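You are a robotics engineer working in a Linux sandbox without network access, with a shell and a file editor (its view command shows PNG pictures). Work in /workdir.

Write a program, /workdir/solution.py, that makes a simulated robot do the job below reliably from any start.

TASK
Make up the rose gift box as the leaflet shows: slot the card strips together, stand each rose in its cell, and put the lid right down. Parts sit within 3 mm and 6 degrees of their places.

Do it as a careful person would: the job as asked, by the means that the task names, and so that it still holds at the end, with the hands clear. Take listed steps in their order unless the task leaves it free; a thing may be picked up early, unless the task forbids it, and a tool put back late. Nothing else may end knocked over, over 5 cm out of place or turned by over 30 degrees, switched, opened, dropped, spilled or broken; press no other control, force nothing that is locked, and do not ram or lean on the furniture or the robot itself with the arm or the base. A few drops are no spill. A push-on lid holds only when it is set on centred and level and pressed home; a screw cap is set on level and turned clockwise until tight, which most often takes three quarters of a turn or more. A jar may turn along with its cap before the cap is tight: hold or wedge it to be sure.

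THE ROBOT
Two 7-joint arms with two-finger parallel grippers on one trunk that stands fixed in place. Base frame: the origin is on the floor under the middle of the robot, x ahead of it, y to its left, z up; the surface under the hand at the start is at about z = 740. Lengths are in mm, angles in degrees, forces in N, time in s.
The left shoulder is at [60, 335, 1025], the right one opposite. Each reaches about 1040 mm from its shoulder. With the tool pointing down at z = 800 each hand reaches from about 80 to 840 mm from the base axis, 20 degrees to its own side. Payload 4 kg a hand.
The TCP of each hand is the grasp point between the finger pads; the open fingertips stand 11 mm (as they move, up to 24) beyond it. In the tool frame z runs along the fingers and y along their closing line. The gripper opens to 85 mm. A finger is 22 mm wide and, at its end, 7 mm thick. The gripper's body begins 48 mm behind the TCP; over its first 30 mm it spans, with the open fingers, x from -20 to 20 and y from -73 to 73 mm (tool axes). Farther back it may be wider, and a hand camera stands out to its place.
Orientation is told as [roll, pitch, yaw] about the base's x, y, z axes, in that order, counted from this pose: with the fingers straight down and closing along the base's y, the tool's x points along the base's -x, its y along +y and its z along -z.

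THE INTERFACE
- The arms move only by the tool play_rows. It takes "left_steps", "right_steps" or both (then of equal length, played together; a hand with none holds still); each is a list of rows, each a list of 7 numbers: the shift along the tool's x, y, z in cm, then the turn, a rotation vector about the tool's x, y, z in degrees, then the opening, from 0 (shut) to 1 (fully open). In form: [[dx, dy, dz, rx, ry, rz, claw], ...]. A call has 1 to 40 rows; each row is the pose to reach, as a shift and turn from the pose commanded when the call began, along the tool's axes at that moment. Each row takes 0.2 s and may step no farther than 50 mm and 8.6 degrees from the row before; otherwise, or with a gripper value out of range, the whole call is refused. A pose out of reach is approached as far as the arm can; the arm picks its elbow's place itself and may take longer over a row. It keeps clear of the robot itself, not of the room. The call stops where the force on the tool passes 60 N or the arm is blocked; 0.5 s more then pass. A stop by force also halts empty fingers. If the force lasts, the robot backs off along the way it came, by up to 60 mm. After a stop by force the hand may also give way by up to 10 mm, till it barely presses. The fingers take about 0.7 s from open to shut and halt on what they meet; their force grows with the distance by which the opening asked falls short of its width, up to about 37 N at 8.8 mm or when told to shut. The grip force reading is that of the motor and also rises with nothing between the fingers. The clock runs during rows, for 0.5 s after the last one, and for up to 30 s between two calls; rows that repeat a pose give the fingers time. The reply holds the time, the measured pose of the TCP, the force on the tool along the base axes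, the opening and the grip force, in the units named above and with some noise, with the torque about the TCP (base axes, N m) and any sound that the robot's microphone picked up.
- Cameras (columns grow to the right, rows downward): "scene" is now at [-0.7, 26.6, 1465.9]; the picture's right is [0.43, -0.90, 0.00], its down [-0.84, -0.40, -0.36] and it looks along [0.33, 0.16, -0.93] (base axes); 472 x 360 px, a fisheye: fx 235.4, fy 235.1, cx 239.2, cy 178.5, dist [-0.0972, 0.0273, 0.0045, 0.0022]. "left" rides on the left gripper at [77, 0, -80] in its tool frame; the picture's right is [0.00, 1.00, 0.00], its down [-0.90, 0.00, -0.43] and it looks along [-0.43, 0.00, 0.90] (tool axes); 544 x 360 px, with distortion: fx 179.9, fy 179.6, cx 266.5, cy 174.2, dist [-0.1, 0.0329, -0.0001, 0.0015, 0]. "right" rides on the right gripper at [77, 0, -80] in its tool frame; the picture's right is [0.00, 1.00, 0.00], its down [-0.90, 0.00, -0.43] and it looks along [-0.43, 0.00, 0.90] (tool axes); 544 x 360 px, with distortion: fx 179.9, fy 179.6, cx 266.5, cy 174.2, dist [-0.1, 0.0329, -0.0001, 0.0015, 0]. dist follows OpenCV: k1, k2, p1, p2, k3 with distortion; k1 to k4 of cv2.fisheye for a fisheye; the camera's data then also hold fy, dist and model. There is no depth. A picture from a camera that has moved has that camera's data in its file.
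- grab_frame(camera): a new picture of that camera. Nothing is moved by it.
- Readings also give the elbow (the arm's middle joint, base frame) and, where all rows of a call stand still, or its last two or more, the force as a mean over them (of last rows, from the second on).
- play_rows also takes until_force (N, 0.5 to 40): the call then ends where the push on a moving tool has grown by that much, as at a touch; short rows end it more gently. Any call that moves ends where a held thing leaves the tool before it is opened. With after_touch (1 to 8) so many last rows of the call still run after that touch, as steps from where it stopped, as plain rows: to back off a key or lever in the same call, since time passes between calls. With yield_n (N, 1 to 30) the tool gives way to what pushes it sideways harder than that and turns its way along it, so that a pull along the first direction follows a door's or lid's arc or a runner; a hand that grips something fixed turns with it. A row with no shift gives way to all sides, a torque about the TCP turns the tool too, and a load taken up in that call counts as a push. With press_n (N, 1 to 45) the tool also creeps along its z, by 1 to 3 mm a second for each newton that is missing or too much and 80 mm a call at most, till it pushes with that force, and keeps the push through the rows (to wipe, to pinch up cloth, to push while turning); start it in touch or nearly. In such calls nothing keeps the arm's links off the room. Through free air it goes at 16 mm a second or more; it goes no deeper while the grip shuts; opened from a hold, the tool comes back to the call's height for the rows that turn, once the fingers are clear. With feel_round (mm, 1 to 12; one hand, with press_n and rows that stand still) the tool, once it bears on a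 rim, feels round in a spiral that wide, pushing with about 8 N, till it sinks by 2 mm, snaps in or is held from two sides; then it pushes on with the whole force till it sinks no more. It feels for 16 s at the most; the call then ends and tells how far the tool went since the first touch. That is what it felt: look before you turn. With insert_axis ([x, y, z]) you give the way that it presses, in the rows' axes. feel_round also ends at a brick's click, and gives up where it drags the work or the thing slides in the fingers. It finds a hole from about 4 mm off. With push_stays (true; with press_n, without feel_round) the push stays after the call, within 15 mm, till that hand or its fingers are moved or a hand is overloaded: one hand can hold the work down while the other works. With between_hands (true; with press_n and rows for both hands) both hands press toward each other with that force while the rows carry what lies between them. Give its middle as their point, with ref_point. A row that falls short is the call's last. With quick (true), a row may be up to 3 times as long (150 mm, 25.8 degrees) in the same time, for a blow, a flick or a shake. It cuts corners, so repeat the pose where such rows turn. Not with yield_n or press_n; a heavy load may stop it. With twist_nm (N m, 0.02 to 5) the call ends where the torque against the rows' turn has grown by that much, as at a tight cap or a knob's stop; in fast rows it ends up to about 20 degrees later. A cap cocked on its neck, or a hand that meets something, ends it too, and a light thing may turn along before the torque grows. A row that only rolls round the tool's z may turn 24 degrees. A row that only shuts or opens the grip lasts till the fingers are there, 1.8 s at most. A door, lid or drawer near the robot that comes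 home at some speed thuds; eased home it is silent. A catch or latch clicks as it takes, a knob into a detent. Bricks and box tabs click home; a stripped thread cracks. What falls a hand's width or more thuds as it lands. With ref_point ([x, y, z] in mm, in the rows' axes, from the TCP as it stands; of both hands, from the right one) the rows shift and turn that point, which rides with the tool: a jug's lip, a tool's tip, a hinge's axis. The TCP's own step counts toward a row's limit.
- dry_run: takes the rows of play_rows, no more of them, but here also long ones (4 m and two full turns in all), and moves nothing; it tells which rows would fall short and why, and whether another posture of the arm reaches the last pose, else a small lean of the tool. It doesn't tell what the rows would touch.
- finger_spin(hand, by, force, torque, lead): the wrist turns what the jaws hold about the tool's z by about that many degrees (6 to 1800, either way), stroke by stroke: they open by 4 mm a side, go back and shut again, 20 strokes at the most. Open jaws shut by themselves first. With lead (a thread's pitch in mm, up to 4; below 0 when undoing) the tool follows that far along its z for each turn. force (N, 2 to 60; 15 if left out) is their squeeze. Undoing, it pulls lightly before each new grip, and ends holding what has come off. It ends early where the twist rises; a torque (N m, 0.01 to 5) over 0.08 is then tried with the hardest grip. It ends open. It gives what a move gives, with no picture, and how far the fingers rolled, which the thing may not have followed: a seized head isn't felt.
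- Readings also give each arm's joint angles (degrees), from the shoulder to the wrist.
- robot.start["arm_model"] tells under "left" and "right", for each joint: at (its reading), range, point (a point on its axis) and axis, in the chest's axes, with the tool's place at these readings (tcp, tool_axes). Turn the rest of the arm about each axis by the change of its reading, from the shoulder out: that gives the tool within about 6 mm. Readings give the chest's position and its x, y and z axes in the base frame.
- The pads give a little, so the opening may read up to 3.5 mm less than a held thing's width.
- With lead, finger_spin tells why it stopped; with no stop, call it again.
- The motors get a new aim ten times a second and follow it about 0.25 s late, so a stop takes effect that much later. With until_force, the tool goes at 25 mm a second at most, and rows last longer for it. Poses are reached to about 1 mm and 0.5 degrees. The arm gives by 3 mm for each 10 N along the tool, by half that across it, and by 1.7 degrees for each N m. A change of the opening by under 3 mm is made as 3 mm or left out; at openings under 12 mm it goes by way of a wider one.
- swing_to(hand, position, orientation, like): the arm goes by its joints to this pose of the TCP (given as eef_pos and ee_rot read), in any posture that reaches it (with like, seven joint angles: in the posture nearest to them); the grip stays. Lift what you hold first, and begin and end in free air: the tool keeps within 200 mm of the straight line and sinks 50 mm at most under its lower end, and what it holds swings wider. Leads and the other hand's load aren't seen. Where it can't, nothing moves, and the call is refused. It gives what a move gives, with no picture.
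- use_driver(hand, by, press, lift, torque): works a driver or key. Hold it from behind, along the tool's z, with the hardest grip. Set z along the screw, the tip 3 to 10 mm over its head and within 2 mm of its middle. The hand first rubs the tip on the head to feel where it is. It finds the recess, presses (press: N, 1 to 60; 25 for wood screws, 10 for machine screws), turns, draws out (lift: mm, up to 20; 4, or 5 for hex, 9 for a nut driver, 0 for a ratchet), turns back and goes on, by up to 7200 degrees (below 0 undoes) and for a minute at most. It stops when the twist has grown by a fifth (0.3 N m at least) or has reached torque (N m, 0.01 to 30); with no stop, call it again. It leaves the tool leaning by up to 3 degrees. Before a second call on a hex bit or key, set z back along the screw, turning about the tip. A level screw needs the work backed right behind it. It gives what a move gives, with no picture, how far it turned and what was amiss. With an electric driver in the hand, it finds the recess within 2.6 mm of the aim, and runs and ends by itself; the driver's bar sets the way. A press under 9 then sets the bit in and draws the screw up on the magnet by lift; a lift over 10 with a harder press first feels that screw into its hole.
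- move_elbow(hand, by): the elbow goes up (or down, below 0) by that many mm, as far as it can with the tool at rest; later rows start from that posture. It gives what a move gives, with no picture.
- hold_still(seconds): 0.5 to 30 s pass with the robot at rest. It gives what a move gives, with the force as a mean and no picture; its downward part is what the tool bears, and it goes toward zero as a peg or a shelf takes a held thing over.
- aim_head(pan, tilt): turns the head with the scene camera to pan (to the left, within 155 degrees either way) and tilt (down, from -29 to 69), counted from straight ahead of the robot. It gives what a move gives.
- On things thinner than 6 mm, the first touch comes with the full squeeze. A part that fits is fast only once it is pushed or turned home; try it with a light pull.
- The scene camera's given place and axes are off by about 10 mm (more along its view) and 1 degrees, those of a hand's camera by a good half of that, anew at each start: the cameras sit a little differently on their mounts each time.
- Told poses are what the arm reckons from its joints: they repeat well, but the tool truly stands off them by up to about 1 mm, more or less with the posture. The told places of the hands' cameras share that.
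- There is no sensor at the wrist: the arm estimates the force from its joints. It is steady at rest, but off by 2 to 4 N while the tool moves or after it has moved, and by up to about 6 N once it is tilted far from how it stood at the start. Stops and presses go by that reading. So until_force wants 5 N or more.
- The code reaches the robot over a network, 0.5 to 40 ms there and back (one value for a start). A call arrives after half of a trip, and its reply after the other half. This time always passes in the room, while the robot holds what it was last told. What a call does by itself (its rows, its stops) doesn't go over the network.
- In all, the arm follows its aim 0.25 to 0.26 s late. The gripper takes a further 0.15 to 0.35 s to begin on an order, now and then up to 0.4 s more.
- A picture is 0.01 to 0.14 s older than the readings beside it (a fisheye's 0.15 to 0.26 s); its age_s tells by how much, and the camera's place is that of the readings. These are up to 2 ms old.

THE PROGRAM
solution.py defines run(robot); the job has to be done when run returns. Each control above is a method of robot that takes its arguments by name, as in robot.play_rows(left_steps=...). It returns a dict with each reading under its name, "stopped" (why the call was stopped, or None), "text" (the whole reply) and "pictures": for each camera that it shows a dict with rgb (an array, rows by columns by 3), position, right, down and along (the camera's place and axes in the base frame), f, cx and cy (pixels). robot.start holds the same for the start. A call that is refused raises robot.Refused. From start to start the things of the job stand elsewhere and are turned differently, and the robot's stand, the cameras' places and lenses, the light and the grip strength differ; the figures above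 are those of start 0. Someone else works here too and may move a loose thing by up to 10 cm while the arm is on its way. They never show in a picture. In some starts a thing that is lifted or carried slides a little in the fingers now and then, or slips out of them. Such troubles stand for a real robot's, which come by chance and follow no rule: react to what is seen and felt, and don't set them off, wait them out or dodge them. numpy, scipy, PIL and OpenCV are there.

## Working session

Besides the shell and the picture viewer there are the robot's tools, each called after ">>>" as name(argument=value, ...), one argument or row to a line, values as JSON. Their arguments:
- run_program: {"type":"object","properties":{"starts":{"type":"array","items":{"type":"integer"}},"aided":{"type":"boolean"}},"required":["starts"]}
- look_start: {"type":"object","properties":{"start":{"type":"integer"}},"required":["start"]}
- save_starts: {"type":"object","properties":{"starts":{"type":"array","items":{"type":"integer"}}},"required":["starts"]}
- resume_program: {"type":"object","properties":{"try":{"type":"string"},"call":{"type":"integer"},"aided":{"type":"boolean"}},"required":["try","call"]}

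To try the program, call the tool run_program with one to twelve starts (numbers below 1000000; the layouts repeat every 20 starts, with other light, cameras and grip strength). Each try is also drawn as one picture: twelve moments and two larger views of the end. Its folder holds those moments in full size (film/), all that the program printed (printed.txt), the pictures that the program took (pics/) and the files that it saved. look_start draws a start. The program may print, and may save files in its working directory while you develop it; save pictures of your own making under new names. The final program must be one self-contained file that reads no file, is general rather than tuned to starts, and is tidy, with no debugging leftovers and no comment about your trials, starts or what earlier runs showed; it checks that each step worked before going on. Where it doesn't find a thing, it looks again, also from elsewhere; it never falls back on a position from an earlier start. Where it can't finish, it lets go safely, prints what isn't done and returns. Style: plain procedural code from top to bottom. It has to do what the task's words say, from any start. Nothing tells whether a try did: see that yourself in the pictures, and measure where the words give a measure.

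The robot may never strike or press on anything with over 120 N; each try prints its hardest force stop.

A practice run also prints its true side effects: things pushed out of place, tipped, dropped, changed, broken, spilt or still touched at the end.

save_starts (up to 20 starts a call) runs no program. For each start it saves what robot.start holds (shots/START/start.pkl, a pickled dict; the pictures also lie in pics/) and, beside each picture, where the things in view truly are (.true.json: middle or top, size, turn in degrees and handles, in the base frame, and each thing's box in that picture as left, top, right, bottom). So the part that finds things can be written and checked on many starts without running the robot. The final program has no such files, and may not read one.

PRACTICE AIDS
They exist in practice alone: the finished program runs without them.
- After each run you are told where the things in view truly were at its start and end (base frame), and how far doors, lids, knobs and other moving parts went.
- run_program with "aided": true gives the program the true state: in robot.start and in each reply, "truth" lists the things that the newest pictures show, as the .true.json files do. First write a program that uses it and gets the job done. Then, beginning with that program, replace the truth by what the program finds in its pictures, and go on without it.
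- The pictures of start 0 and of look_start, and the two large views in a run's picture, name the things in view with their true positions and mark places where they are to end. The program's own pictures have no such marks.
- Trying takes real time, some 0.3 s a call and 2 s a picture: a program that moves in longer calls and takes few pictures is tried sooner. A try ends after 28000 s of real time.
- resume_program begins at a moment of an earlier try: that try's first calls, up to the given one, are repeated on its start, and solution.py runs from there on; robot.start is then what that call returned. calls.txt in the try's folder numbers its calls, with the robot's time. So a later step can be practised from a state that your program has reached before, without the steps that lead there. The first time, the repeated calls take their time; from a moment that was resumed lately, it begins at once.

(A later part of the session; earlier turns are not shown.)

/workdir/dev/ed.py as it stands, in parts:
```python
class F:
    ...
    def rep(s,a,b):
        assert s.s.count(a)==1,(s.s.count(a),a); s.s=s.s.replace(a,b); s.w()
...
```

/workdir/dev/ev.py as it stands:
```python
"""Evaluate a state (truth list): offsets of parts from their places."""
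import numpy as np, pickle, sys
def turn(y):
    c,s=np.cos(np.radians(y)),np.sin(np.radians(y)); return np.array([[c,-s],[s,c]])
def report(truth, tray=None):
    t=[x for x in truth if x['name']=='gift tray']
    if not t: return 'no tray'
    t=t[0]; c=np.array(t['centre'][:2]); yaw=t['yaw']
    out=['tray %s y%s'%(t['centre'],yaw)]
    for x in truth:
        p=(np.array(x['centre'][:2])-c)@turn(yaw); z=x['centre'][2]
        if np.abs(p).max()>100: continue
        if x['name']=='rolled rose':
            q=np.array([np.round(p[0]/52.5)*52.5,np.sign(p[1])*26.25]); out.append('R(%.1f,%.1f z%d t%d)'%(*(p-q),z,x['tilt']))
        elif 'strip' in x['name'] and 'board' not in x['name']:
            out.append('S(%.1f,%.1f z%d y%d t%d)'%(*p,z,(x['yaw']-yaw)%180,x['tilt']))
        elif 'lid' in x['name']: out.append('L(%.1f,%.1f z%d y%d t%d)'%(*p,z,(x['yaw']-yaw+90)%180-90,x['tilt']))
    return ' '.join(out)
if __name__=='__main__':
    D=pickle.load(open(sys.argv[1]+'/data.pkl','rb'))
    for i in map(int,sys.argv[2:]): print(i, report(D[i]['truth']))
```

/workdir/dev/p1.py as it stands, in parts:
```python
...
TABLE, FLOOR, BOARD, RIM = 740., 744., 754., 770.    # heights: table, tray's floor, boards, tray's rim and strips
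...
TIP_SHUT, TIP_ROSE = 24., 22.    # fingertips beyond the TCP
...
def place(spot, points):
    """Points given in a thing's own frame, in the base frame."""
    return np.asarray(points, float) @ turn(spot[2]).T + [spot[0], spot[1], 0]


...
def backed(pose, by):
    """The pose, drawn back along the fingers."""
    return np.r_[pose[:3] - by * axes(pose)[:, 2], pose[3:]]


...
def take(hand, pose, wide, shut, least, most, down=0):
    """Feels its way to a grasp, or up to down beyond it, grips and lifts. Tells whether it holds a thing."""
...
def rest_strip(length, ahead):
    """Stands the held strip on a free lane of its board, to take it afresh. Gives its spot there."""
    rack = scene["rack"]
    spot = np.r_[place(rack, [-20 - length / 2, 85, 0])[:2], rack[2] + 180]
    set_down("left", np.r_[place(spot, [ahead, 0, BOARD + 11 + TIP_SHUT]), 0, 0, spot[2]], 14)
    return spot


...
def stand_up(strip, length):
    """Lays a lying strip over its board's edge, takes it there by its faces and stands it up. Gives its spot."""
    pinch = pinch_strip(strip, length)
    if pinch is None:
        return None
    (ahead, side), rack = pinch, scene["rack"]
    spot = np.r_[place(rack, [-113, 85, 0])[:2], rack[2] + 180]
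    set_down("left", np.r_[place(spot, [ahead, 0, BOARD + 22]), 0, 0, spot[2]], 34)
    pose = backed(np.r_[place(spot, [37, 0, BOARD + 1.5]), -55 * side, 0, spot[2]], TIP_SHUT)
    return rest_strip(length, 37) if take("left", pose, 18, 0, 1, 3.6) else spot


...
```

```bash
cd /workdir && cat dev/p2.py
```

```text
# ---------------------------------------------------------------- the roses

def spot_leaflet(pics):
    """The middle of the leaflet's foot, behind the tray: a line with wood before it and paper beyond it."""
    def pattern(x, y):
        return (x > 3) & (x < 15) & (abs(y) < 205), (x > -15) & (abs(y) < 240) & ((x < -3) | (x < 6) & (abs(y) > 218))

    tray = scene["tray"]
    xs, ys = tray[0] + np.arange(40, 340, 4.), tray[1] + np.arange(-450, 450, 4.)
    wood = np.nan_to_num(table_map(pics, "wood", xs, ys, TABLE), nan=.5)
    return best_match(1 - wood, xs, ys, pattern, 240, range(-30, 31, 2))[0]


def leaflet_gap(points):
    x, y, z = np.moveaxis(local(scene["leaflet"], points), -1, 0)
    return np.maximum(.59 * (z - TABLE) - .81 * x, abs(y) - 215)


def gap(points, roses, tray=True):
    """How far points are from the leaflet, these roses and, if it counts, the tray."""
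    return np.min([leaflet_gap(points)] + [box_gap(points, scene["tray"], FLANGE, RIM + 5)] * tray
                  + [np.linalg.norm(points - rose["centre"], axis=-1) - 23 for rose in roses], 0)


def in_tray(rose):
    return box_gap(rose["centre"], scene["tray"], WALL, 999) < 0


def hand_points(pose, wide):
    """Points all over a hand that is open this wide: fingers, body, camera, cable box and wrist."""
    points = [(x, side * (wide / 2 + out), z) for x in (-11, 0, 11) for side in (-1, 1)
              for out, z in ((0, TIP_ROSE), (7, TIP_ROSE), (9, 8), (15, -8), (26, -25))]
    points += [(x, y, -48) for x in (-20, 20) for y in range(-66, 67, 22)]
    points += [(x, y, -67) for x in (-57, 64, 90) for y in (-15, 15)]
    points += [(x, y, z) for x, y in ((55, 0), (-55, 0), (0, 55), (0, -55)) for z in (-120, -210, -300)]
    return pose[:3] + np.array(points) @ axes(pose).T


def spot_roses(pics):
    """The roses that show on or near their board and the tray, the likeliest first."""
    board, tray = scene["board"][:2], scene["tray"][:2]
    xs, ys = np.arange(200, 1000, 3.), np.arange(board[1] - 420, tray[1] + 300, 3.)
    points = grid(xs, ys, 768)
    radius = np.linalg.norm(grid(*around([0, 0], 42, 3.), 0), axis=-1)
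    inner, outer = radius < 17, (radius > 32) & (radius < 42)
    free = leaflet_gap(points) > 8
    afar = np.min([np.linalg.norm(points[..., :2] - centre, axis=-1) for centre in (board, tray)], 0)
    afar = np.maximum(afar - 260, 0) / 250
    green = np.nan_to_num(table_map(pics, "green", xs, ys, 772))
    roses = []
    for colour in ("red", "yellow", "pink"):
        bloom = np.nan_to_num(table_map(pics, colour, xs, ys, 768))
        score = (ndimage.correlate(np.maximum(bloom, green), inner / inner.sum())
                 - ndimage.correlate(bloom, outer / outer.sum()) - afar)
        score *= free & (ndimage.correlate(bloom, (radius < 23) / (radius < 23).sum()) > .2)
        for _ in range(2):
            at = np.unravel_index(score.argmax(), score.shape)
            distance = np.linalg.norm(points - points[at], axis=-1)
            if score[at] > .5:
                roses.append({"colour": colour, "centre": points[at].copy(), "score": score[at],
                              "green": green[distance < 30].sum() * 9})
            score[distance < 36] = 0
    return sorted(roses, key=lambda rose: -rose["score"])


def rose_outline(pic, colour, centre):
    """The planes through the camera that touch a rose's outline, and those that touch its green base."""
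    origin, frame = camera(pic)
    sight = (centre - origin) / np.linalg.norm(centre - origin)
    right = np.cross(sight, frame[:, 1])
    right /= np.linalg.norm(right)
    up = np.cross(sight, right)
    flat = grid(*around([0, 0], 48, .5), 0)
    patch = flat @ [right, up, sight]
    pixels = project(pic, centre + patch)
    parts, count = ndimage.label(ndimage.binary_opening(sample(pic[colour], pixels) > .5, iterations=4))
    votes = np.bincount(parts[np.linalg.norm(flat, axis=-1) < 25], minlength=count + 2)[1:]
    if votes.max() < 400:
        return None
    bloom = ndimage.binary_fill_holes(parts == votes.argmax() + 1)
    parts, count = ndimage.label(ndimage.binary_opening(sample(pic["green"], pixels) > .5, iterations=2))
    votes = np.bincount(parts[ndimage.binary_dilation(bloom, iterations=8)], minlength=count + 2)[1:]
    green = (parts == votes.argmax() + 1) & (votes.max() > 30)
    hidden = ndimage.binary_dilation(sample(pic["hidden"], pixels, 1) > 0)
    ways = np.array([turn(angle)[:, 0] for angle in range(0, 360, 15)]) @ [right, up, sight]

    def planes(mask):
        if not mask.any():
            return np.zeros((0, 3))
        touch = (patch[mask] @ ways.T).argmax(0)
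        edge = centre + patch[mask][touch] - origin
        normals = ways - sight * ((edge * ways).sum(1) / (edge @ sight))[:, None]
        return (normals / np.linalg.norm(normals, axis=1, keepdims=True))[~hidden[mask][touch]]

    return {"origin": origin, "sight": sight, "outline": planes(bloom | green), "base": planes(green),
            "green": green.sum() / 4}


def rose_errors(outlines, centre, axis, blur):
    errors = [[blur]]
    for seen in outlines:
        offset, facing = centre - seen["origin"], seen["sight"] @ axis
        errors.append(seen["outline"] @ offset + extent(ROSE, seen["outline"] @ axis) + blur)
        margin = seen["base"] @ offset + extent(BASE, seen["base"] @ axis) + blur
        errors.append(np.where((seen["base"] @ axis < -.5) | (facing > .1), margin, np.minimum(margin, 0)))
        if len(margin) == 0:
            errors.append(np.full(24, 12 * max(0., facing + .6)))
    return np.concatenate(errors)


def fit_rose(pics, colour, centre):
    """A rose's middle and axis from its outlines in two pictures; None where no rose shows."""
    outlines = [rose_outline(pic, colour, centre) for pic in pics]
    if not all(seen and len(seen["outline"]) > 12 for seen in outlines):
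        return None
    normals = np.concatenate([seen["outline"] for seen in outlines])
    reach = np.concatenate([seen["outline"] @ seen["origin"] for seen in outlines])
    upright = outlines[0]["green"] < 20
    guesses = []
    for tilt, yaw in [(0, 0)] if upright else [(t, y) for t in (25, 65, 90, 135, 175) for y in range(0, 360, 20)]:
        axis = rotation([0, 0, 0, 0, tilt, yaw])[:, 2]
        middle = np.linalg.lstsq(normals, reach - extent(ROSE, normals @ axis), rcond=None)[0]
        guesses.append((np.log1p(rose_errors(outlines, middle, axis, 0) ** 2 / 4).sum(), np.r_[middle, axis, 0]))

    def errors(x):
        size = np.linalg.norm(x[3:6])
        return np.r_[rose_errors(outlines, x[:3], x[3:6] / size, x[6]), size - 1, 1000 * upright * x[3:5]]

    guesses.sort(key=lambda guess: guess[0])
    fit = min((least_squares(errors, x, loss="cauchy") for _, x in guesses[:3]), key=lambda fit: fit.cost)
    axis = fit.x[3:6] / np.linalg.norm(fit.x[3:6])
    if np.median(abs(fit.fun)) > 1.2 or not TABLE + 14 < fit.x[2] < RIM + 30:
        return None
    return {"colour": colour, "centre": fit.x[:3], "axis": axis, "tilt": np.degrees(np.arccos(axis[2]))}


def study_rose(hand, colour, centre, twist=110):
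    """Looks at a rose from straight above and from aslant."""
    yaw = wrist_yaw(hand, centre, twist)
    pics = [look_from(hand, view(hand, centre, 165, yaw, 0)), look_from(hand, view(hand, centre, 190, yaw, 33))]
    return fit_rose(pics, colour, centre)


def cell_centre(cell):
    return place(scene["tray"], [cell[1] * PITCH, cell[2] * PITCH / 2, FLOOR + 20])


def rose_in_cell(pic, cell):
    """The rose that a picture from above shows standing upright in a cell with that cell's colour; or None."""
    colour, centre = cell[0], cell_centre(cell)
    outward = np.array([turn(angle)[:, 0] for angle in range(0, 360, 10)])
    rings = np.array([outward * radius + [0, 0, height] for height, radius in ROSE])
    outline = outermost(centre + rings - camera(pic)[0], rings, outward)
    image, x = -pic["tan" if colour == "yellow" else "ruddy"], np.zeros(3)
    for reach in (7, 4, 2.5):
        points = centre + outline + [*x[:2], 0]
        pixel, normal, strength = seek(pic, image, points, np.cross([0, 0, 1], outward), outward, reach)
        marks = np.c_[outline, pixel, normal][strength > .015]
        if len(marks) < 26:
            return None
        fit = settle(lambda x: misfit(pic, marks, centre + marks[:, :3] + [*x[:2], 0]) + x[2], x, reach)
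        x = fit.x
    centre[:2] += x[:2]
    bloom, green = (sample(pic[name], project(pic, centre + outline * np.linspace(.1, reach, 12)[:, None, None]))
                    for name, reach in ((colour, .8), ("green", 1.2)))
    if bloom.mean() < .8 or green.mean() > .02 or abs(x[2] - .2) > 1.3 or np.median(abs(fit.fun)) > .9:
        return None
    return {"colour": colour, "centre": centre, "axis": np.array([0, 0, 1]), "tilt": 0}


def hand_for(point):
    """The right hand serves all that it reaches with its fingers straight down."""
    pose = np.r_[point[:2], 800, 0, 0, 0]
    return "right" if stretch("right", pose) < max(REACH, stretch("left", pose)) else "left"


def turned_tilt(rose, grasp, pitch):
    """A held rose's tilt once the hand is at this pitch."""
    axis = axes([0, 0, 0, grasp[3], pitch, 0]) @ axes(grasp).T @ rose["axis"]
    return np.degrees(np.arccos(np.clip(axis[2], -1, 1)))


def best_pitch(rose, grasp):
    """The pitch at which a held rose is put down so that it rests nearest to upright, and its tilt at rest."""
    pitches = np.arange(-20, 46)
    tilts = np.array([turned_tilt(rose, grasp, pitch) for pitch in pitches])
    for rest, slack in ((0, 20), (66, 16), (134, 10)):
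        best = abs(tilts - rest).argmin() if rest < rose["tilt"] - 20 else None
        if best is not None and abs(tilts[best] - rest) < slack:
            return pitches[best], rest
    return grasp[4], rose["tilt"]


def plan_grasp(hand, rose, others):
    """The grasp that has room for the hand and, for a fallen rose, lets it be turned up farthest."""
    centre, upright, inside = rose["centre"], rose["tilt"] < 20, bool(in_tray(rose))
    options = []
    for twist in range(25, 336, 5 if upright else 10):
        for pitch in [0] if upright else [0, -20, 25, 45]:
            pose = np.array([0, 0, 0, 0, pitch, wrist_yaw(hand, centre, twist)])
            pose[:3] = centre - axes(pose)[:, 2] * (TIP_ROSE + (3 if upright else -10))
            pose = within_reach(hand, pose, centre)
            points = hand_points(pose, 56)
            ground = np.where(box_gap(points, scene["board"], BOARD_HALF, 999) < 8, BOARD, TABLE)
            lift = max(0, ((RIM - 1.5 if inside else ground) + 2.5 - points[:, 2]).max())
            pose = raised(pose, lift)
            room = min(gap(hand_points(backed(pose, back), 56), others, not inside).min() for back in (0, 15, 30, 45))
            cost = 8 * max(0, 8 - room) + max(0, 20 - room) / 2 + abs(twist - 130) / 60
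            cost += 2 * lift + abs(pose[3]) + abs(pose[4]) / 10 + 50 * (not -28 < pose[4] < 50)
            if not upright:
                cost += best_pitch(rose, pose)[1] / 4 + 40 * abs(axes(pose)[:, 1] @ rose["axis"])
            options.append((cost, pose))
    return min(options, key=lambda option: option[0])[1]


def take_rose(hand, rose, others):
    """Grips a rose and lifts it. Gives the grasp as it was made."""
    if not take(hand, plan_grasp(hand, rose, others), 56, 14, 34 if rose["tilt"] < 100 else 21, 52):
        raise Hitch("the fingers didn't get hold of it")
    return taken[hand]["pose"]


def holding(rose, grasp, centre, angles):
    """The pose with these angles that has a held rose's middle at centre."""
    pose = np.r_[0, 0, 0, angles]
    pose[:3] = centre - axes(pose) @ ((rose["centre"] - grasp[:3]) @ axes(grasp) * [1, 0, 1])
    return pose


def put_on_board(hand, rose, grasp, others, next_hand):
    """Puts a held rose on the board, well away from the table's edge and as upright as it gets. Gives that place."""
    pitch, rest = best_pitch(rose, grasp)
    tilt = turned_tilt(rose, grasp, pitch)
    z = BOARD + max(20, extent(ROSE, -np.cos(np.radians(tilt)))) + 1.5
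    centres = place(scene["board"], grid(np.arange(-90, 91, 15), np.arange(-75, 76, 15), z).reshape(-1, 3))
    options = []
    for centre, free in zip(centres, gap(centres, others)):
        edge = -box_gap(centre, scene["board"], BOARD_HALF, 999)
        cost = 2 * max(0, 45 - free) + max(0, 90 - free) / 4 + max(0, 65 - edge) / (2 if rest else 8)
        cost += max(0, np.linalg.norm((centre - shoulder(next_hand))[:2]) - 680) / 2
        cost += max(0, 45 - local(scene["board"], centre)[0]) / 5
        for twist in range(70, 291, 20):
            pose = holding(rose, grasp, centre, [grasp[3], pitch, wrist_yaw(hand, centre, twist)])
            poses = [pose] + [np.r_[pose[:3], 0, other, pose[5]] for other in (-20, 45) if rest]
            room = min(gap(hand_points(other, 56), others).min() for other in poses)
            effort = max(0, max(strain(hand, other) for other in poses) + 15)
            options.append((cost + 4 * max(0, 15 - room) + effort + abs(twist - 130) / 60, centre, pose))
    _, centre, pose = min(options, key=lambda option: option[0])
    pose = raised(pose, max(0, BOARD + 2 - hand_points(pose, 56)[:, 2].min()))
    way = np.linspace(aim[hand], raised(pose, 35), 20)
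    low = all(gap(hand_points(step, 56), others).min() > 28 for step in way)
    set_down(hand, pose, 56, 0 if low else 855)
    return centre


def put_in_cell(hand, rose, grasp, cell):
    """Stands a held rose in its cell, with the fingers across the cell's corners and just above its walls."""
    find_tray(hand, 45, 165, 12)
    centre = cell_centre(cell) - drift
    yaw = nearest(scene["tray"][2] + 45, aim[hand][5], 90)
    pose = within_reach(hand, holding(rose, grasp, centre, [grasp[3], grasp[4], yaw]), centre - [0, 0, 20])
    set_down(hand, raised(pose, max(1, RIM + 1.5 - hand_points(pose, 48)[:, 2].min())), 49, 830)
    placings.append(cell)
    scene["newest"] = cell


def bring_rose(cell, centre, others):
    """Takes a rose to its cell, by way of the board where it has to be turned up or handed on."""
    hand, last_hand = hand_for(centre), hand_for(cell_centre(cell))
    for _ in range(9):
        rose = study_rose(hand, cell[0], centre)
        if rose is None:
            raise Hitch("it doesn't show from close by")
        grasp = take_rose(hand, rose, others)
        if hand == last_hand and rose["tilt"] < 20 and abs(grasp[3:5]).max() < 6 and not in_tray(rose):
            return put_in_cell(hand, rose, grasp, cell)
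        next_hand = last_hand if best_pitch(rose, grasp)[1] < 20 else "right"
        centre = put_on_board(hand, rose, grasp, others, next_hand)
        if in_tray(rose):
            return
        hand = next_hand


def strip_turn(pic, slot):
    """By how much a picture from above shows a seated strip turned, going by the bright line of its top edge."""
    spot = seat(slot)[[0, 1, 5]]
    line = grid(np.r_[-48:-8:2, 10:50:2], [0], RIM)[:, 0]
    along, across = (np.tile(way, (len(line), 1)) for way in turn(spot[2]).T[:2])
    pixel, _, strength = seek(pic, pic["light"], place(spot, line), along, across, 8, ridge=True)
    x, y, _ = local(spot, on_level(pic, pixel, RIM)).T
    turns = np.arange(-10, 10.1, .25)
    misses = y - np.tan(np.radians(turns))[:, None, None] * x - np.arange(-2, 2.1, .25)[:, None]
    return turns[(np.exp(-2 * misses ** 2) @ strength).max(1).argmax()]


def square_strip(slot, standing):
    """Takes one step toward squaring a turned strip: takes out a rose that is in the way, or pinches the strip."""
    beside = [cell for cell in standing if abs(cell[1] * PITCH - slot[1]) < PITCH]
    row = min((-1, 1), key=[cell[2] for cell in beside].count)
    point = place(scene["tray"], [slot[1], row * AHEAD[SHORT], RIM - 9 + TIP_SHUT])
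    hand = hand_for(point)
    for cell in beside:
        if cell[2] == row:
            others = [rose for rose in spot_roses(survey(0)) if not in_tray(rose)]
            return bring_rose(cell, standing[cell]["centre"], others + [standing[c] for c in standing if c != cell])
    pose = within_reach(hand, np.r_[point, 0, 0, easy_yaw(hand, point, seat(slot)[5])], point - [0, 0, TIP_SHUT])
    opening[hand] = 22
    travel(hand, within_reach(hand, raised(pose, 40)))
    if feel(hand, pose) < 3:
        grip(hand, 0)
        grip(hand, 14)
    rise(hand, 830, 8)


def survey(attempt):
    """Pictures of the roses' board and its surroundings; on later attempts from more and other places."""
    x, y = scene["board"][:2] + SHIFTS[attempt // 2 % 3]
    places = [(x, y - 130), (x, y + 130)] + [scene["tray"][:2] + [-40, aside] for aside in (-60, 100) if attempt]
    return overview("right", places)


def mend_tray(pic, standing):
    """Sees to a strip that is turned or a rose that stands off its cell's middle. Tells whether there was one."""
    for slot in SLOTS[1:]:
        if abs(strip_turn(pic, slot)) > 3.5:
            square_strip(slot, standing)
            return True
    for cell, rose in standing.items():
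        if np.linalg.norm(rose["centre"] - cell_centre(cell)) > (2 if placings.count(cell) < 3 else 2.8):
            hand = hand_for(cell_centre(cell))
            put_in_cell(hand, rose, take_rose(hand, rose, apart(spot_roses([pic]), [rose])), cell)
            return True
    return False


def apart(roses, known):
    """Those roses that are none of the known ones."""
    return [rose for rose in roses if all(np.linalg.norm(rose["centre"] - other["centre"]) > 20 for other in known)]


def fill_cell(attempt, count):
    """Takes one step toward having a rose in each cell up to this one. Tells whether that is seen to be so."""
    pic = find_tray(hand_for(scene["tray"]), 90, 175, 5)
    standing = {cell: rose for cell in CELLS if (rose := rose_in_cell(pic, cell))}
    newest, placed = scene.pop("newest", None), list(standing.values())
    if newest in standing:
        drift[:] += np.clip(standing[newest]["centre"] - cell_centre(newest), -2, 2) / 2
    empty = [cell for cell in CELLS[:count + 1] if cell not in standing]
    if not any(in_tray(rose) for rose in apart(spot_roses([pic]), placed)):
        if mend_tray(pic, standing):
            return False
        if not empty:
            return True
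    roses = apart(spot_roses([pic] + survey(attempt)), placed)
    wanted = [rose for rose in roses if in_tray(rose)]
    wanted = wanted or [rose for rose in roses if empty and rose["colour"] == empty[0][0]]
    if not wanted:
        raise Hitch("it isn't to be seen")
    wanted.sort(key=lambda rose: rose["green"] / 1000 - rose["score"])
    rose = wanted[attempt // 3 % len(wanted)]
    cell = next(cell for cell in empty + CELLS if cell[0] == rose["colour"])
    bring_rose(cell, rose["centre"], placed + apart(roses, [rose]))
    return False


def survey_table(attempt):
    """Finds the roses' board and the leaflet. Tells whether they showed."""
    pics = overview("right", np.array([(520, -380), (520, -180), (520, 20)]) + SHIFTS[attempt % 3])
    scene["board"], scene["leaflet"] = spot_board(pics, -1), spot_leaflet(pics)
    return len(spot_roses(pics)) >= 3


# ---------------------------------------------------------------- the lid

def spot_lid(pics, near, half, z):
    """The lid's rough spot, from the cross that its ribbon and bow make."""
    def pattern(x, y):
        out = np.minimum(np.maximum(abs(x) - 7, abs(y) - 59), np.maximum(abs(x) - 32, abs(y) - 11))
        return out < -1, (out > 4) & (out < 16) & (abs(y) < 55)

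    xs, ys = around(near, half, 3.)
    spot, score = best_match(np.nan_to_num(table_map(pics, "purple", xs, ys, z + 3)), xs, ys, pattern, 75)
    return spot if score > .55 else None


def ribbon_edges(eye):
    """The ribbon's edges that show from eye, in the lid's own frame: points, ways along and ways out."""
    edges = []
    for side in (-1, 1):
        end, outside = side * RIBBON_LONG, side * eye[1] - RIBBON_LONG
        for across in (-1, 1):
            x, out = across * RIBBON_WIDE, [across, 0, 0]
            edges += [([x, side * y, 0], [0, 1, 0], out) for y in range(24, 56, 3)]
            edges += [([x, end, -z], [0, 0, 1], out) for z in range(6, 40, 3) if outside > 20]
        edges += [([x, end, -RIBBON_DROP], [1, 0, 0], [0, 0, -1]) for x in (-3, -1, 1, 3) if outside > 20]
        edges += [([x, end, 0], [1, 0, 0], [0, side, 0]) for x in (-3, -1, 1, 3) if outside < -12]
    return [np.array(part, float) for part in zip(*edges)]


def lid_marks(pic, lid, reach):
    """Marks on the ribbon's edges and on the outline of the lid's top, which tints the wood behind it."""
    frame = rotation(lid)
    eye = (camera(pic)[0] - lid[:3]) @ frame
    points, along, out = rectangle(LID_TOP, 0)
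    shows = (((eye - points) * out).sum(1) < 0) & (abs(points[:, 0]) > 12)
    marks = []
    for image, (points, along, out) in ((np.minimum(pic["tan"], .02), ribbon_edges(eye)),
                                        (np.maximum(pic["tan"], 0), (points[shows], along[shows], out[shows]))):
        pixel, normal, strength = seek(pic, image, points @ frame.T + lid[:3], along @ frame.T, out @ frame.T, reach)
        marks.append(np.c_[points, pixel, normal][strength > .015])
    return marks


def fit_lid(pics, lid, trust=(.01, .01, .01, .03, .03, .01)):
    """The pose of the middle of the lid's top, from a rough one with this trust in its parts; or None."""
    start = lid
    for reach in (10, 6, 3, 2):
        marks = [lid_marks(pic, lid, reach) for pic in pics]
        if min(len(ribbon) for ribbon, _ in marks) < 20:
            return None
        marks = [np.concatenate(found) for found in marks]

        def errors(x):
            return np.concatenate([misfit(pic, found, found[:, :3] @ rotation(x).T + x[:3])
                                   for pic, found in zip(pics, marks)] + [(x - start) * trust])

        fit = settle(errors, lid, reach)
        lid = fit.x
    return lid if np.median(abs(fit.fun)) < .6 else None


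def study_lid(spot):
    """Looks at the lid along its ribbon and across it. Gives its pose, or None."""
    top = np.r_[spot[:2], 800]
    along = nearest(spot[2] + 90, wrist_yaw("left", spot, 110), 180)
    across = easy_yaw("left", spot, spot[2])
    pics = [look_from("left", view("left", top, 215, along, 42)), look_from("left", view("left", top, 185, across))]
    for z in (798, 812, 826):
        spot = spot_lid(pics[1:], top, 120, z)
        lid = None if spot is None else fit_lid(pics, np.r_[spot[:2], z, 0, 0, nearest(spot[2], across, 180)])
        if lid is not None:
            return lid
    return None


def find_lid(attempt):
    """Looks for the lid from high above and then from close by. Gives its pose."""
    places = np.array([(580, 330), (580, scene["tray"][1] + 60)]) + SHIFTS[attempt % 3]
    spot = spot_lid(overview("left", places), [600, 220], 420, 800)
    lid = None if spot is None else study_lid(spot)
    if lid is None:
        raise Hitch("it isn't to be seen")
    return lid


def take_lid(lid):
    """Grips the lid by the knot of its bow and lifts it."""
    if not take("left", backed(lid, TIP_SHUT + 3), 36, 0, 8, 26):
        raise Hitch("the fingers didn't get hold of it")
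    scene.setdefault("lid", taken["left"]["pose"])


def lower_lid(lid):
    """Carries the lid, taken at this pose, over the tray and lowers it as far as it goes."""
    tray, grasp = scene["tray"], taken["left"]["pose"]
    offset, frame = (lid[:3] - grasp[:3]) @ axes(grasp), axes(grasp).T @ rotation(lid)
    pic = look_from("left", view("left", place(tray, [0, 0, RIM]), 240, easy_yaw("left", tray, tray[2])))
    tracked = track_tray(pic, tray)
    if tracked is None or abs(tracked - tray).max() > 3:
        find_tray("right", 0)
        tray = scene["tray"]
        pic = look_from("left", view("left", place(tray, [0, 0, RIM]), 240, easy_yaw("left", tray, tray[2])))
    held = pic["pose"]
    lid = fit_lid([pic], posed(held[:3] + axes(held) @ offset, axes(held) @ frame, held[5]))
    if lid is not None:
        offset, frame = (lid[:3] - held[:3]) @ axes(held), axes(held).T @ rotation(lid)
    yaw = nearest(tray[2], held[5], 180)
    tool = turn(yaw) @ frame.T
    pose = posed(place(tray, [0, 0, FLOOR + LID_HIGH]) - tool @ offset, tool * [-1, 1, -1], yaw)
    move("left", raised(pose, 60))
    move("left", raised(pose, 45), 5, hold=1)
    if feel("left", raised(pose, -3), 2) > 12:
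        raise Hitch("it doesn't go down")
    release("left", 36)


def lid_is_down(lid, within):
    x, y, z = local(scene["tray"], lid[:3])
    square = max(abs(nearest(lid[5] - scene["tray"][2], 0, 180)), abs(lid[3]), abs(lid[4])) < 4
    return square and np.hypot(x, y) < within and abs(z - FLOOR - LID_HIGH) < 4


def close_box(attempt):
    """Puts the lid on; after a mishap it clears the tray and sees to the roses first. Tells whether it is down."""
    within = 2.2 if attempt < 8 else 2.8
    if "lid" in scene:
        lid = find_lid(attempt)
        if lid_is_down(lid, within):
            return True
        if np.linalg.norm(lid[:2] - scene["tray"][:2]) < 175:
            take_lid(lid)
            set_down("left", scene["lid"], 36, 910)
        if not persist("the roses", 20, fill_cell, len(CELLS) - 1):
            return False
    find_tray("left", 0)
    lid = find_lid(attempt)
    take_lid(lid)
    lower_lid(lid)
    lid = study_lid(scene["tray"])
    return lid is not None and lid_is_down(lid, within)


# ---------------------------------------------------------------- the job

def run(the_robot):
    global robot
    robot = the_robot
    now.update(robot.start)
    for hand in SIDE:
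        aim[hand], mount[hand], opening[hand] = np.zeros(6), np.zeros(6), 85.
        aim[hand] = measured(hand)
    steps = [("finding the tray for the left hand", 4, calibrate, "left")]
    steps += [(f"card strip {count + 1}", 8, slot_strip, count) for count in range(len(SLOTS))]
    steps += [("finding the tray for the right hand", 4, calibrate, "right"), ("finding the roses", 3, survey_table)]
    steps += [(f"rose {count + 1} ({cell[0]})", 20, fill_cell, count) for count, cell in enumerate(CELLS)]
    steps += [("the lid", 14, close_box)]
    while steps and persist(*steps[0]):
        steps.pop(0)
    if not persist("clearing the hands", 3, lambda attempt: True):
        steps.append(("clearing the hands",))
    print("Not done: " + ", ".join(step[0] for step in steps) if steps else "The gift box is made up.")
```

```bash
cd /workdir && python3 - <<'E'
import sys; sys.path.insert(0,'dev')
from ed import F
import inspect
print(inspect.getsource(F))
E
cat dev/x6.py; cat dev/xb.sh; cat dev/build.sh; cat dev/ib.sh; ls; ls tries 2>/dev/null | tail -8
```

```text
class F:
    def __init__(s,p): s.p=p; s.s=open(p).read()
    def rep(s,a,b):
        assert s.s.count(a)==1,(s.s.count(a),a); s.s=s.s.replace(a,b); s.w()
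    def cut(s,a,b,new):
        i=s.s.index(a); j=s.s.index(b,i) if b else len(s.s); s.s=s.s[:i]+new+s.s[j:]; s.w()
    def w(s): open(s.p,'w').write(s.s)


def _run(the_robot):
    global robot
    robot = the_robot
    now.update(robot.start)
    for hand in SIDE:
        aim[hand], mount[hand], opening[hand] = np.zeros(6), np.zeros(6), 85.
        aim[hand][5] = 90 * SIDE[hand]
        aim[hand] = measured(hand)
    steps = [("l", 4, calibrate, "left")] + [(f"strip {c + 1}", 8, slot_strip, c) for c in range(0, 1)]
    while steps and persist(*steps[0]):
        steps.pop(0)
    print([s[0] for s in steps])
cd /workdir; cat dev/p1.py dev/p2.py > dev/prog.py; cat dev/prog.py dev/shim.py dev/xlib.py $1 > solution.py; python3 -m py_compile solution.py
cd /workdir; cat dev/p1.py dev/p2.py > dev/prog.py
if [ "$1" = clean ]; then cp dev/prog.py solution.py; else cat dev/prog.py dev/shim.py > solution.py; fi
python3 -m py_compile solution.py
cd /workdir; cat dev/p1.py dev/p2.py > dev/prog.py; (cat dev/prog.py dev/shim.py dev/inj.py; echo "$1") > solution.py; python3 -m py_compile solution.py
__pycache__
dev
pics
runs
shots
solution.py
start0
```

```bash
cd /workdir && python3 - <<'E'
import sys; sys.path.insert(0,'dev')
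from ed import F
f=F('dev/p1.py')
f.rep('''    pose = backed(np.r_[place(spot, [37, 0, BOARD + 1.5]), -55 * side, 0, spot[2]], TIP_SHUT)
    return rest_strip(length, 37) if take("left", pose, 18, 0, 1, 3.6) else spot''','''    pose = backed(np.r_[place(spot, [37, 0, BOARD + 3]), -55 * side, 0, spot[2]], TIP_SHUT)
    return rest_strip(length, 37) if take("left", pose, 18, 0, 1, 6) else spot''')
E
sh dev/xb.sh dev/x6.py; cat dev/shim.py; cat dev/inj.py; ls runs | tail -8
```

```text
# ======== development logging
import pickle as _pk, time as _tm
_F = open('log.txt', 'w'); _PICS = []
def _r(v):
    if isinstance(v, dict): return {k: _r(x) for k, x in v.items() if k not in ('rgb',)} if 'rgb' not in v else 'pic%d' % v.get('n', -1)
    if isinstance(v, (list, tuple)): return [_r(x) for x in v]
    if isinstance(v, np.ndarray): return np.round(v, 1).tolist() if v.size < 13 else 'arr'
    if isinstance(v, (float, np.floating)): return round(float(v), 1)
    if isinstance(v, np.integer): return int(v)
    return v
def dbg(*a): print(*[_r(x) for x in a], file=_F, flush=True)
def _wrap(name, args=True):
    f = globals()[name]
    def g(*a, **k):
        r = f(*a, **k)
        if name == 'rose_in_cell':
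            if r: dbg('   cell', a[1][0][0], a[1][1:], local(scene['tray'], r['centre'])[:2] - local(scene['tray'], cell_centre(a[1]))[:2])
        elif name == 'spot_roses': dbg('   spot_roses', ' '.join('%s%d,%d(%.1f)' % (x['colour'][0], *x['centre'][:2], x['score']) for x in r))
        elif name == 'fit_rose': dbg('   fit_rose', r and [r['centre'], r['tilt']])
        else: dbg('  ', name, *(a if args else ()), '->', r)
        return r
    globals()[name] = g
def _enter(name):
    f = globals()[name]
    def g(*a, **k):
        dbg('==', name, *a, 't', now.get('time'), 'calls', _N[0]); return f(*a, **k)
    globals()[name] = g
for _n in ('spot_tray', 'fit_tray', 'track_tray', 'spot_strip', 'fit_strip', 'strip_end', 'spot_leaflet', 'spot_board', 'fit_rose', 'plan_grasp', 'spot_lid', 'fit_lid', 'take_rose', 'put_on_board', 'put_in_cell', 'spot_roses', 'sits', 'stand_up', 'take_strip', 'pinch_strip', 'draw_free', 'insert_strip', 'rest_strip', 'rose_in_cell', 'lid_is_down', 'square_strip', 'strip_turn'):
    if _n in globals(): _wrap(_n, False)
for _n in ('calibrate', 'slot_strip', 'fill_cell', 'close_box'):
    if _n in globals(): _enter(_n)
_N = [0]
class _Spy:
    def __init__(s, r): s.r = r; s.start = r.start; s.truth = None; s.Refused = r.Refused
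    def __getattr__(s, n):
        def f(**k):
            _N[0] += 1; r = getattr(s.r, n)(**k)
            s.truth = r.get('truth') or getattr(s, 'truth', None) if n != 'grab_frame' else r.get('truth')
            return r
        return f
def _held(hand):
    m = measured(hand)
    return ['H:%s%s y%.0f t%s' % (t['name'][:8], np.round((t['centre'] - m[:3]) @ axes(m)).astype(int).tolist(), (t['yaw'] - m[5]) % 360, t['tilt']) for t in robot.truth or []
            if opening[hand] < width(hand) - .8 and 'board' not in t['name'] and np.linalg.norm(np.array(t['centre']) - m[:3] - 30 * axes(m)[:, 2]) < 45][:1]
_move = move
def move(hand, goal, *a, **k):
    try: ok = _move(hand, goal, *a, **k)
    except Hitch as e:
        dbg('      HITCH', _N[0], hand[0], np.array(goal, float), measured(hand), 'w', width(hand), str(e)[:90]); raise
    dbg('     ', _N[0], hand[0], np.array(goal, float), 'e', measured(hand)-goal, 'F', np.array(now[hand+'_ft_force']), 'w', width(hand), '' if ok else 'MISS J %s %s' % (np.round(now[hand+'_joint angles']).astype(int).tolist(), (now['stopped'] or '')[:70]), *_held(hand), *[l for l in now['text'].split('\n') if 'sound' in l.lower() or 'hear' in l.lower()])
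    return ok
_look = look
_LAST = {}
def look(hand):
    p = _look(hand); p['n'] = len(_PICS)
    _PICS.append({k: v for k, v in p.items() if k in ('position', 'right', 'down', 'along', 'f', 'cx', 'cy', 'fy', 'dist', 'rgb', 'hand', 'n')})
    _PICS[-1].update(pose=measured(hand), truth=robot.truth, mount=mount[hand].copy(), cast=cast[hand], scene=dict(scene), width=width(hand), call=_N[0])
    dbg('    pic', p['n'], 'call', _N[0], *['%s%s y%s t%s' % (t['name'][:9], t['centre'], t['yaw'], t['tilt']) for t in robot.truth or [] if np.linalg.norm(np.array(t['centre'])-measured(hand)[:3]) < 75])
    return p
_run = run
def run(r):
    try: _run(_Spy(r))
    finally:
        dbg('end', mount, scene, 'calls', _N[0], 'pics', len(_PICS)); _pk.dump(_PICS, open('data.pkl', 'wb')); _pk.dump(robot.truth, open('last.pkl', 'wb'))
# mid-motion drops of whatever is held, made by opening the fingers
_RNG = [None]; _INJ = {'left': 0}
class _Dropper:
    def __init__(s, r): s.r = r; s.start = r.start; s.Refused = r.Refused; s.armed = {}; s.count = {}; s.was = False
    def __getattr__(s, n): return getattr(s.r, n)
    def play_rows(s, **k):
        g = _RNG[0]; key = [x for x in k if x.endswith('_steps')][0]; hand = key[:-6]; rows = k[key]
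        if hand in taken and len(k) == 1:
            kind = {0: 'strip', 1: 'lid'}.get(int(taken[hand]['least'] > 5) + int(taken[hand]['least'] > 20), 'rose' if taken[hand]['least'] > 30 else None)
            if kind and s.count.get(kind, 0) < DROPS.get(kind, 0) and g.random() < len(rows) / RATE and len(rows) > 3:
                s.count[kind] = s.count.get(kind, 0) + 1
                at = int(g.integers(0, len(rows) - 2)); new = [list(x) for x in rows[:at + 4]]
                for x in new[at:]: x[6] = min(1, (width(hand) + 12) / 85)
                rep = s.r.play_rows(**{key: new}); p = np.round(rep[hand + '_eef_pos'])
                rep = s.r.play_rows(**{key: [[0, 0, -4, 0, 0, 0, new[-1][6]]] * 2 + [[0, 0, -4, 0, 0, 0, rows[0][6]]] * 4})
                print('DROP', kind, p.astype(int).tolist()); dbg('DROP', kind, p)
                rep['stopped'] = 'dropped'; return rep
        return s.r.play_rows(**k)
_run1 = run
def run(r):
    _RNG[0] = np.random.default_rng(int(abs(r.start['left_eef_pos'][0]) * 10) + SEED)
    _run1(_Dropper(r))
023_start12
023_start13
023_start14
023_start19
023_start7
023_start9
024_start14
025_start12
```

>>> resume_program(
  try="023_start12",
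  call=50,
  aided=true,
)

```text
start 12: the program ran to its end; ended at 411 s after 232 calls; force stops 0; side effects: none; picture: runs/026_start12/film.png
truly, at the start (base frame, mm): gift tray middle [659.0, 11.0, 755.0], turned 178.0 degrees; long card strip middle [542.0, 341.0, 757.0], turned -90.0 degrees; short card strip middle [502.0, 341.0, 757.0], turned -90.0 degrees; short card strip middle [462.0, 341.0, 757.0], turned -90.0 degrees; rolled rose middle [653.0, -121.0, 774.0], turned -22.0 degrees; rolled rose middle [539.0, -132.0, 774.0], turned -80.0 degrees; rolled rose middle [594.0, -208.0, 774.0], turned 82.0 degrees; rolled rose middle [556.0, -280.0, 774.0], turned 20.0 degrees; rolled rose middle [653.0, -381.0, 760.0], turned 161.0 degrees; rolled rose middle [520.0, -199.0, 774.0], turned -98.0 degrees; clear lid middle [720.0, 392.0, 787.0], turned -145.0 degrees; card strip board middle [572.0, 341.0, 747.0], turned -90.0 degrees; gift rose board middle [569.0, -206.0, 747.0], turned -98.0 degrees
truly, at the end (base frame, mm): gift tray middle [656.0, 16.0, 755.0], turned 174.0 degrees; long card strip middle [656.0, 16.0, 757.0], turned -6.0 degrees; short card strip middle [502.0, 341.0, 757.0], turned -90.0 degrees; short card strip middle [462.0, 341.0, 757.0], turned -90.0 degrees; rolled rose middle [653.0, -121.0, 774.0], turned -22.0 degrees; rolled rose middle [539.0, -132.0, 774.0], turned -80.0 degrees; rolled rose middle [594.0, -208.0, 774.0], turned 82.0 degrees; rolled rose middle [556.0, -280.0, 774.0], turned 20.0 degrees; rolled rose middle [653.0, -381.0, 760.0], turned 161.0 degrees; rolled rose middle [520.0, -199.0, 774.0], turned -98.0 degrees; clear lid middle [720.0, 392.0, 787.0], turned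 -145.0 degrees; gift rose board middle [569.0, -206.0, 747.0], turned -98.0 degrees; satin petal box middle [460.0, -605.0, 755.0], turned -91.0 degrees; gift box leaflet middle [943.0, 19.0, 873.0], turned -93.0 degrees; hair clip box middle [560.0, -605.0, 756.0], turned -90.0 degrees; shipping label middle [665.0, -650.0, 815.0], turned -90.0 degrees
[]
```

```bash
cd /workdir && sh dev/build.sh clean && python3 - <<'E'
import ast,re,collections
s=open('solution.py').read()
t=ast.parse(s)
names=collections.Counter(n.id for n in ast.walk(t) if isinstance(n,ast.Name) and isinstance(n.ctx,ast.Load))
for n in t.body:
    if isinstance(n,ast.FunctionDef):
        if names[n.name]==0: print('unused func',n.name)
        loc=collections.Counter(x.id for x in ast.walk(n) if isinstance(x,ast.Name) and isinstance(x.ctx,ast.Load))
        for a in n.args.args:
            if loc[a.arg]==0: print('unused arg',n.name,a.arg)
        for x in ast.walk(n):
            if isinstance(x,ast.Name) and isinstance(x.ctx,ast.Store) and loc[x.id]==0 and x.id!='_': print('unused local',n.name,x.id)
    if isinstance(n,ast.Assign):
        for x in ast.walk(n.targets[0]):
            if isinstance(x,ast.Name) and names[x.id]==0: print('unused const',x.id)
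print([i for i,l in enumerate(s.split('\n'),1) if len(l)>120])
E
sed -n 358,366p dev/p1.py; cat dev/res.py; cat dev/hl.sh; sh dev/build.sh
```

```text
unused local learn_cast x
unused func run
[]
    pic["hidden"] = gripper_mask(pic)
    pic["wood"] = (blue < -.13) & (blue > -.48) & (warm > -.02) & (warm < .32)
    pic["purple"] = (blue > .3) & (blue > warm + .05)
    pic["green"] = warm < -.1
    tawny, bright = (warm < .7) & (warm > -.05), blue < -1.12
    pic["yellow"] = tawny & (blue < -.58) & ndimage.binary_dilation(tawny & bright, iterations=2)
    dull = np.minimum(blue, 0)
    low, high = ndimage.minimum_filter(dull, 7), ndimage.maximum_filter(dull, 7)
    golden = (dull < -.39) | (low < -.39) & (2 * dull < low + high) | (dull < ndimage.minimum_filter(high, 7) - .15)
import sys,glob,pickle,re; sys.path.insert(0,'dev')
from ev import report
for d in sorted(glob.glob('runs/%s_start*'%sys.argv[1]),key=lambda d:int(d.split('start')[1])):
    try: D=pickle.load(open(d+'/data.pkl','rb'))
    except Exception: print(d,'no data'); continue
    last=[p for p in D if p['truth'] and any(t['name']=='gift tray' for t in p['truth'])]
    print(d[5:],len(D),'pics',report(last[-1]['truth']) if last else '')
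grep -v "^      [0-9]\|^    pic\|track_tray\|spot_tray\|fit_tray\|strip_end" runs/$1/log.txt | sed 's/^ *//; s/ -> /:/; s/, /,/g; s/_strip//' | cut -c1-${2:-90} | tr '\n' '|' | sed 's/==/\n==/g'
```

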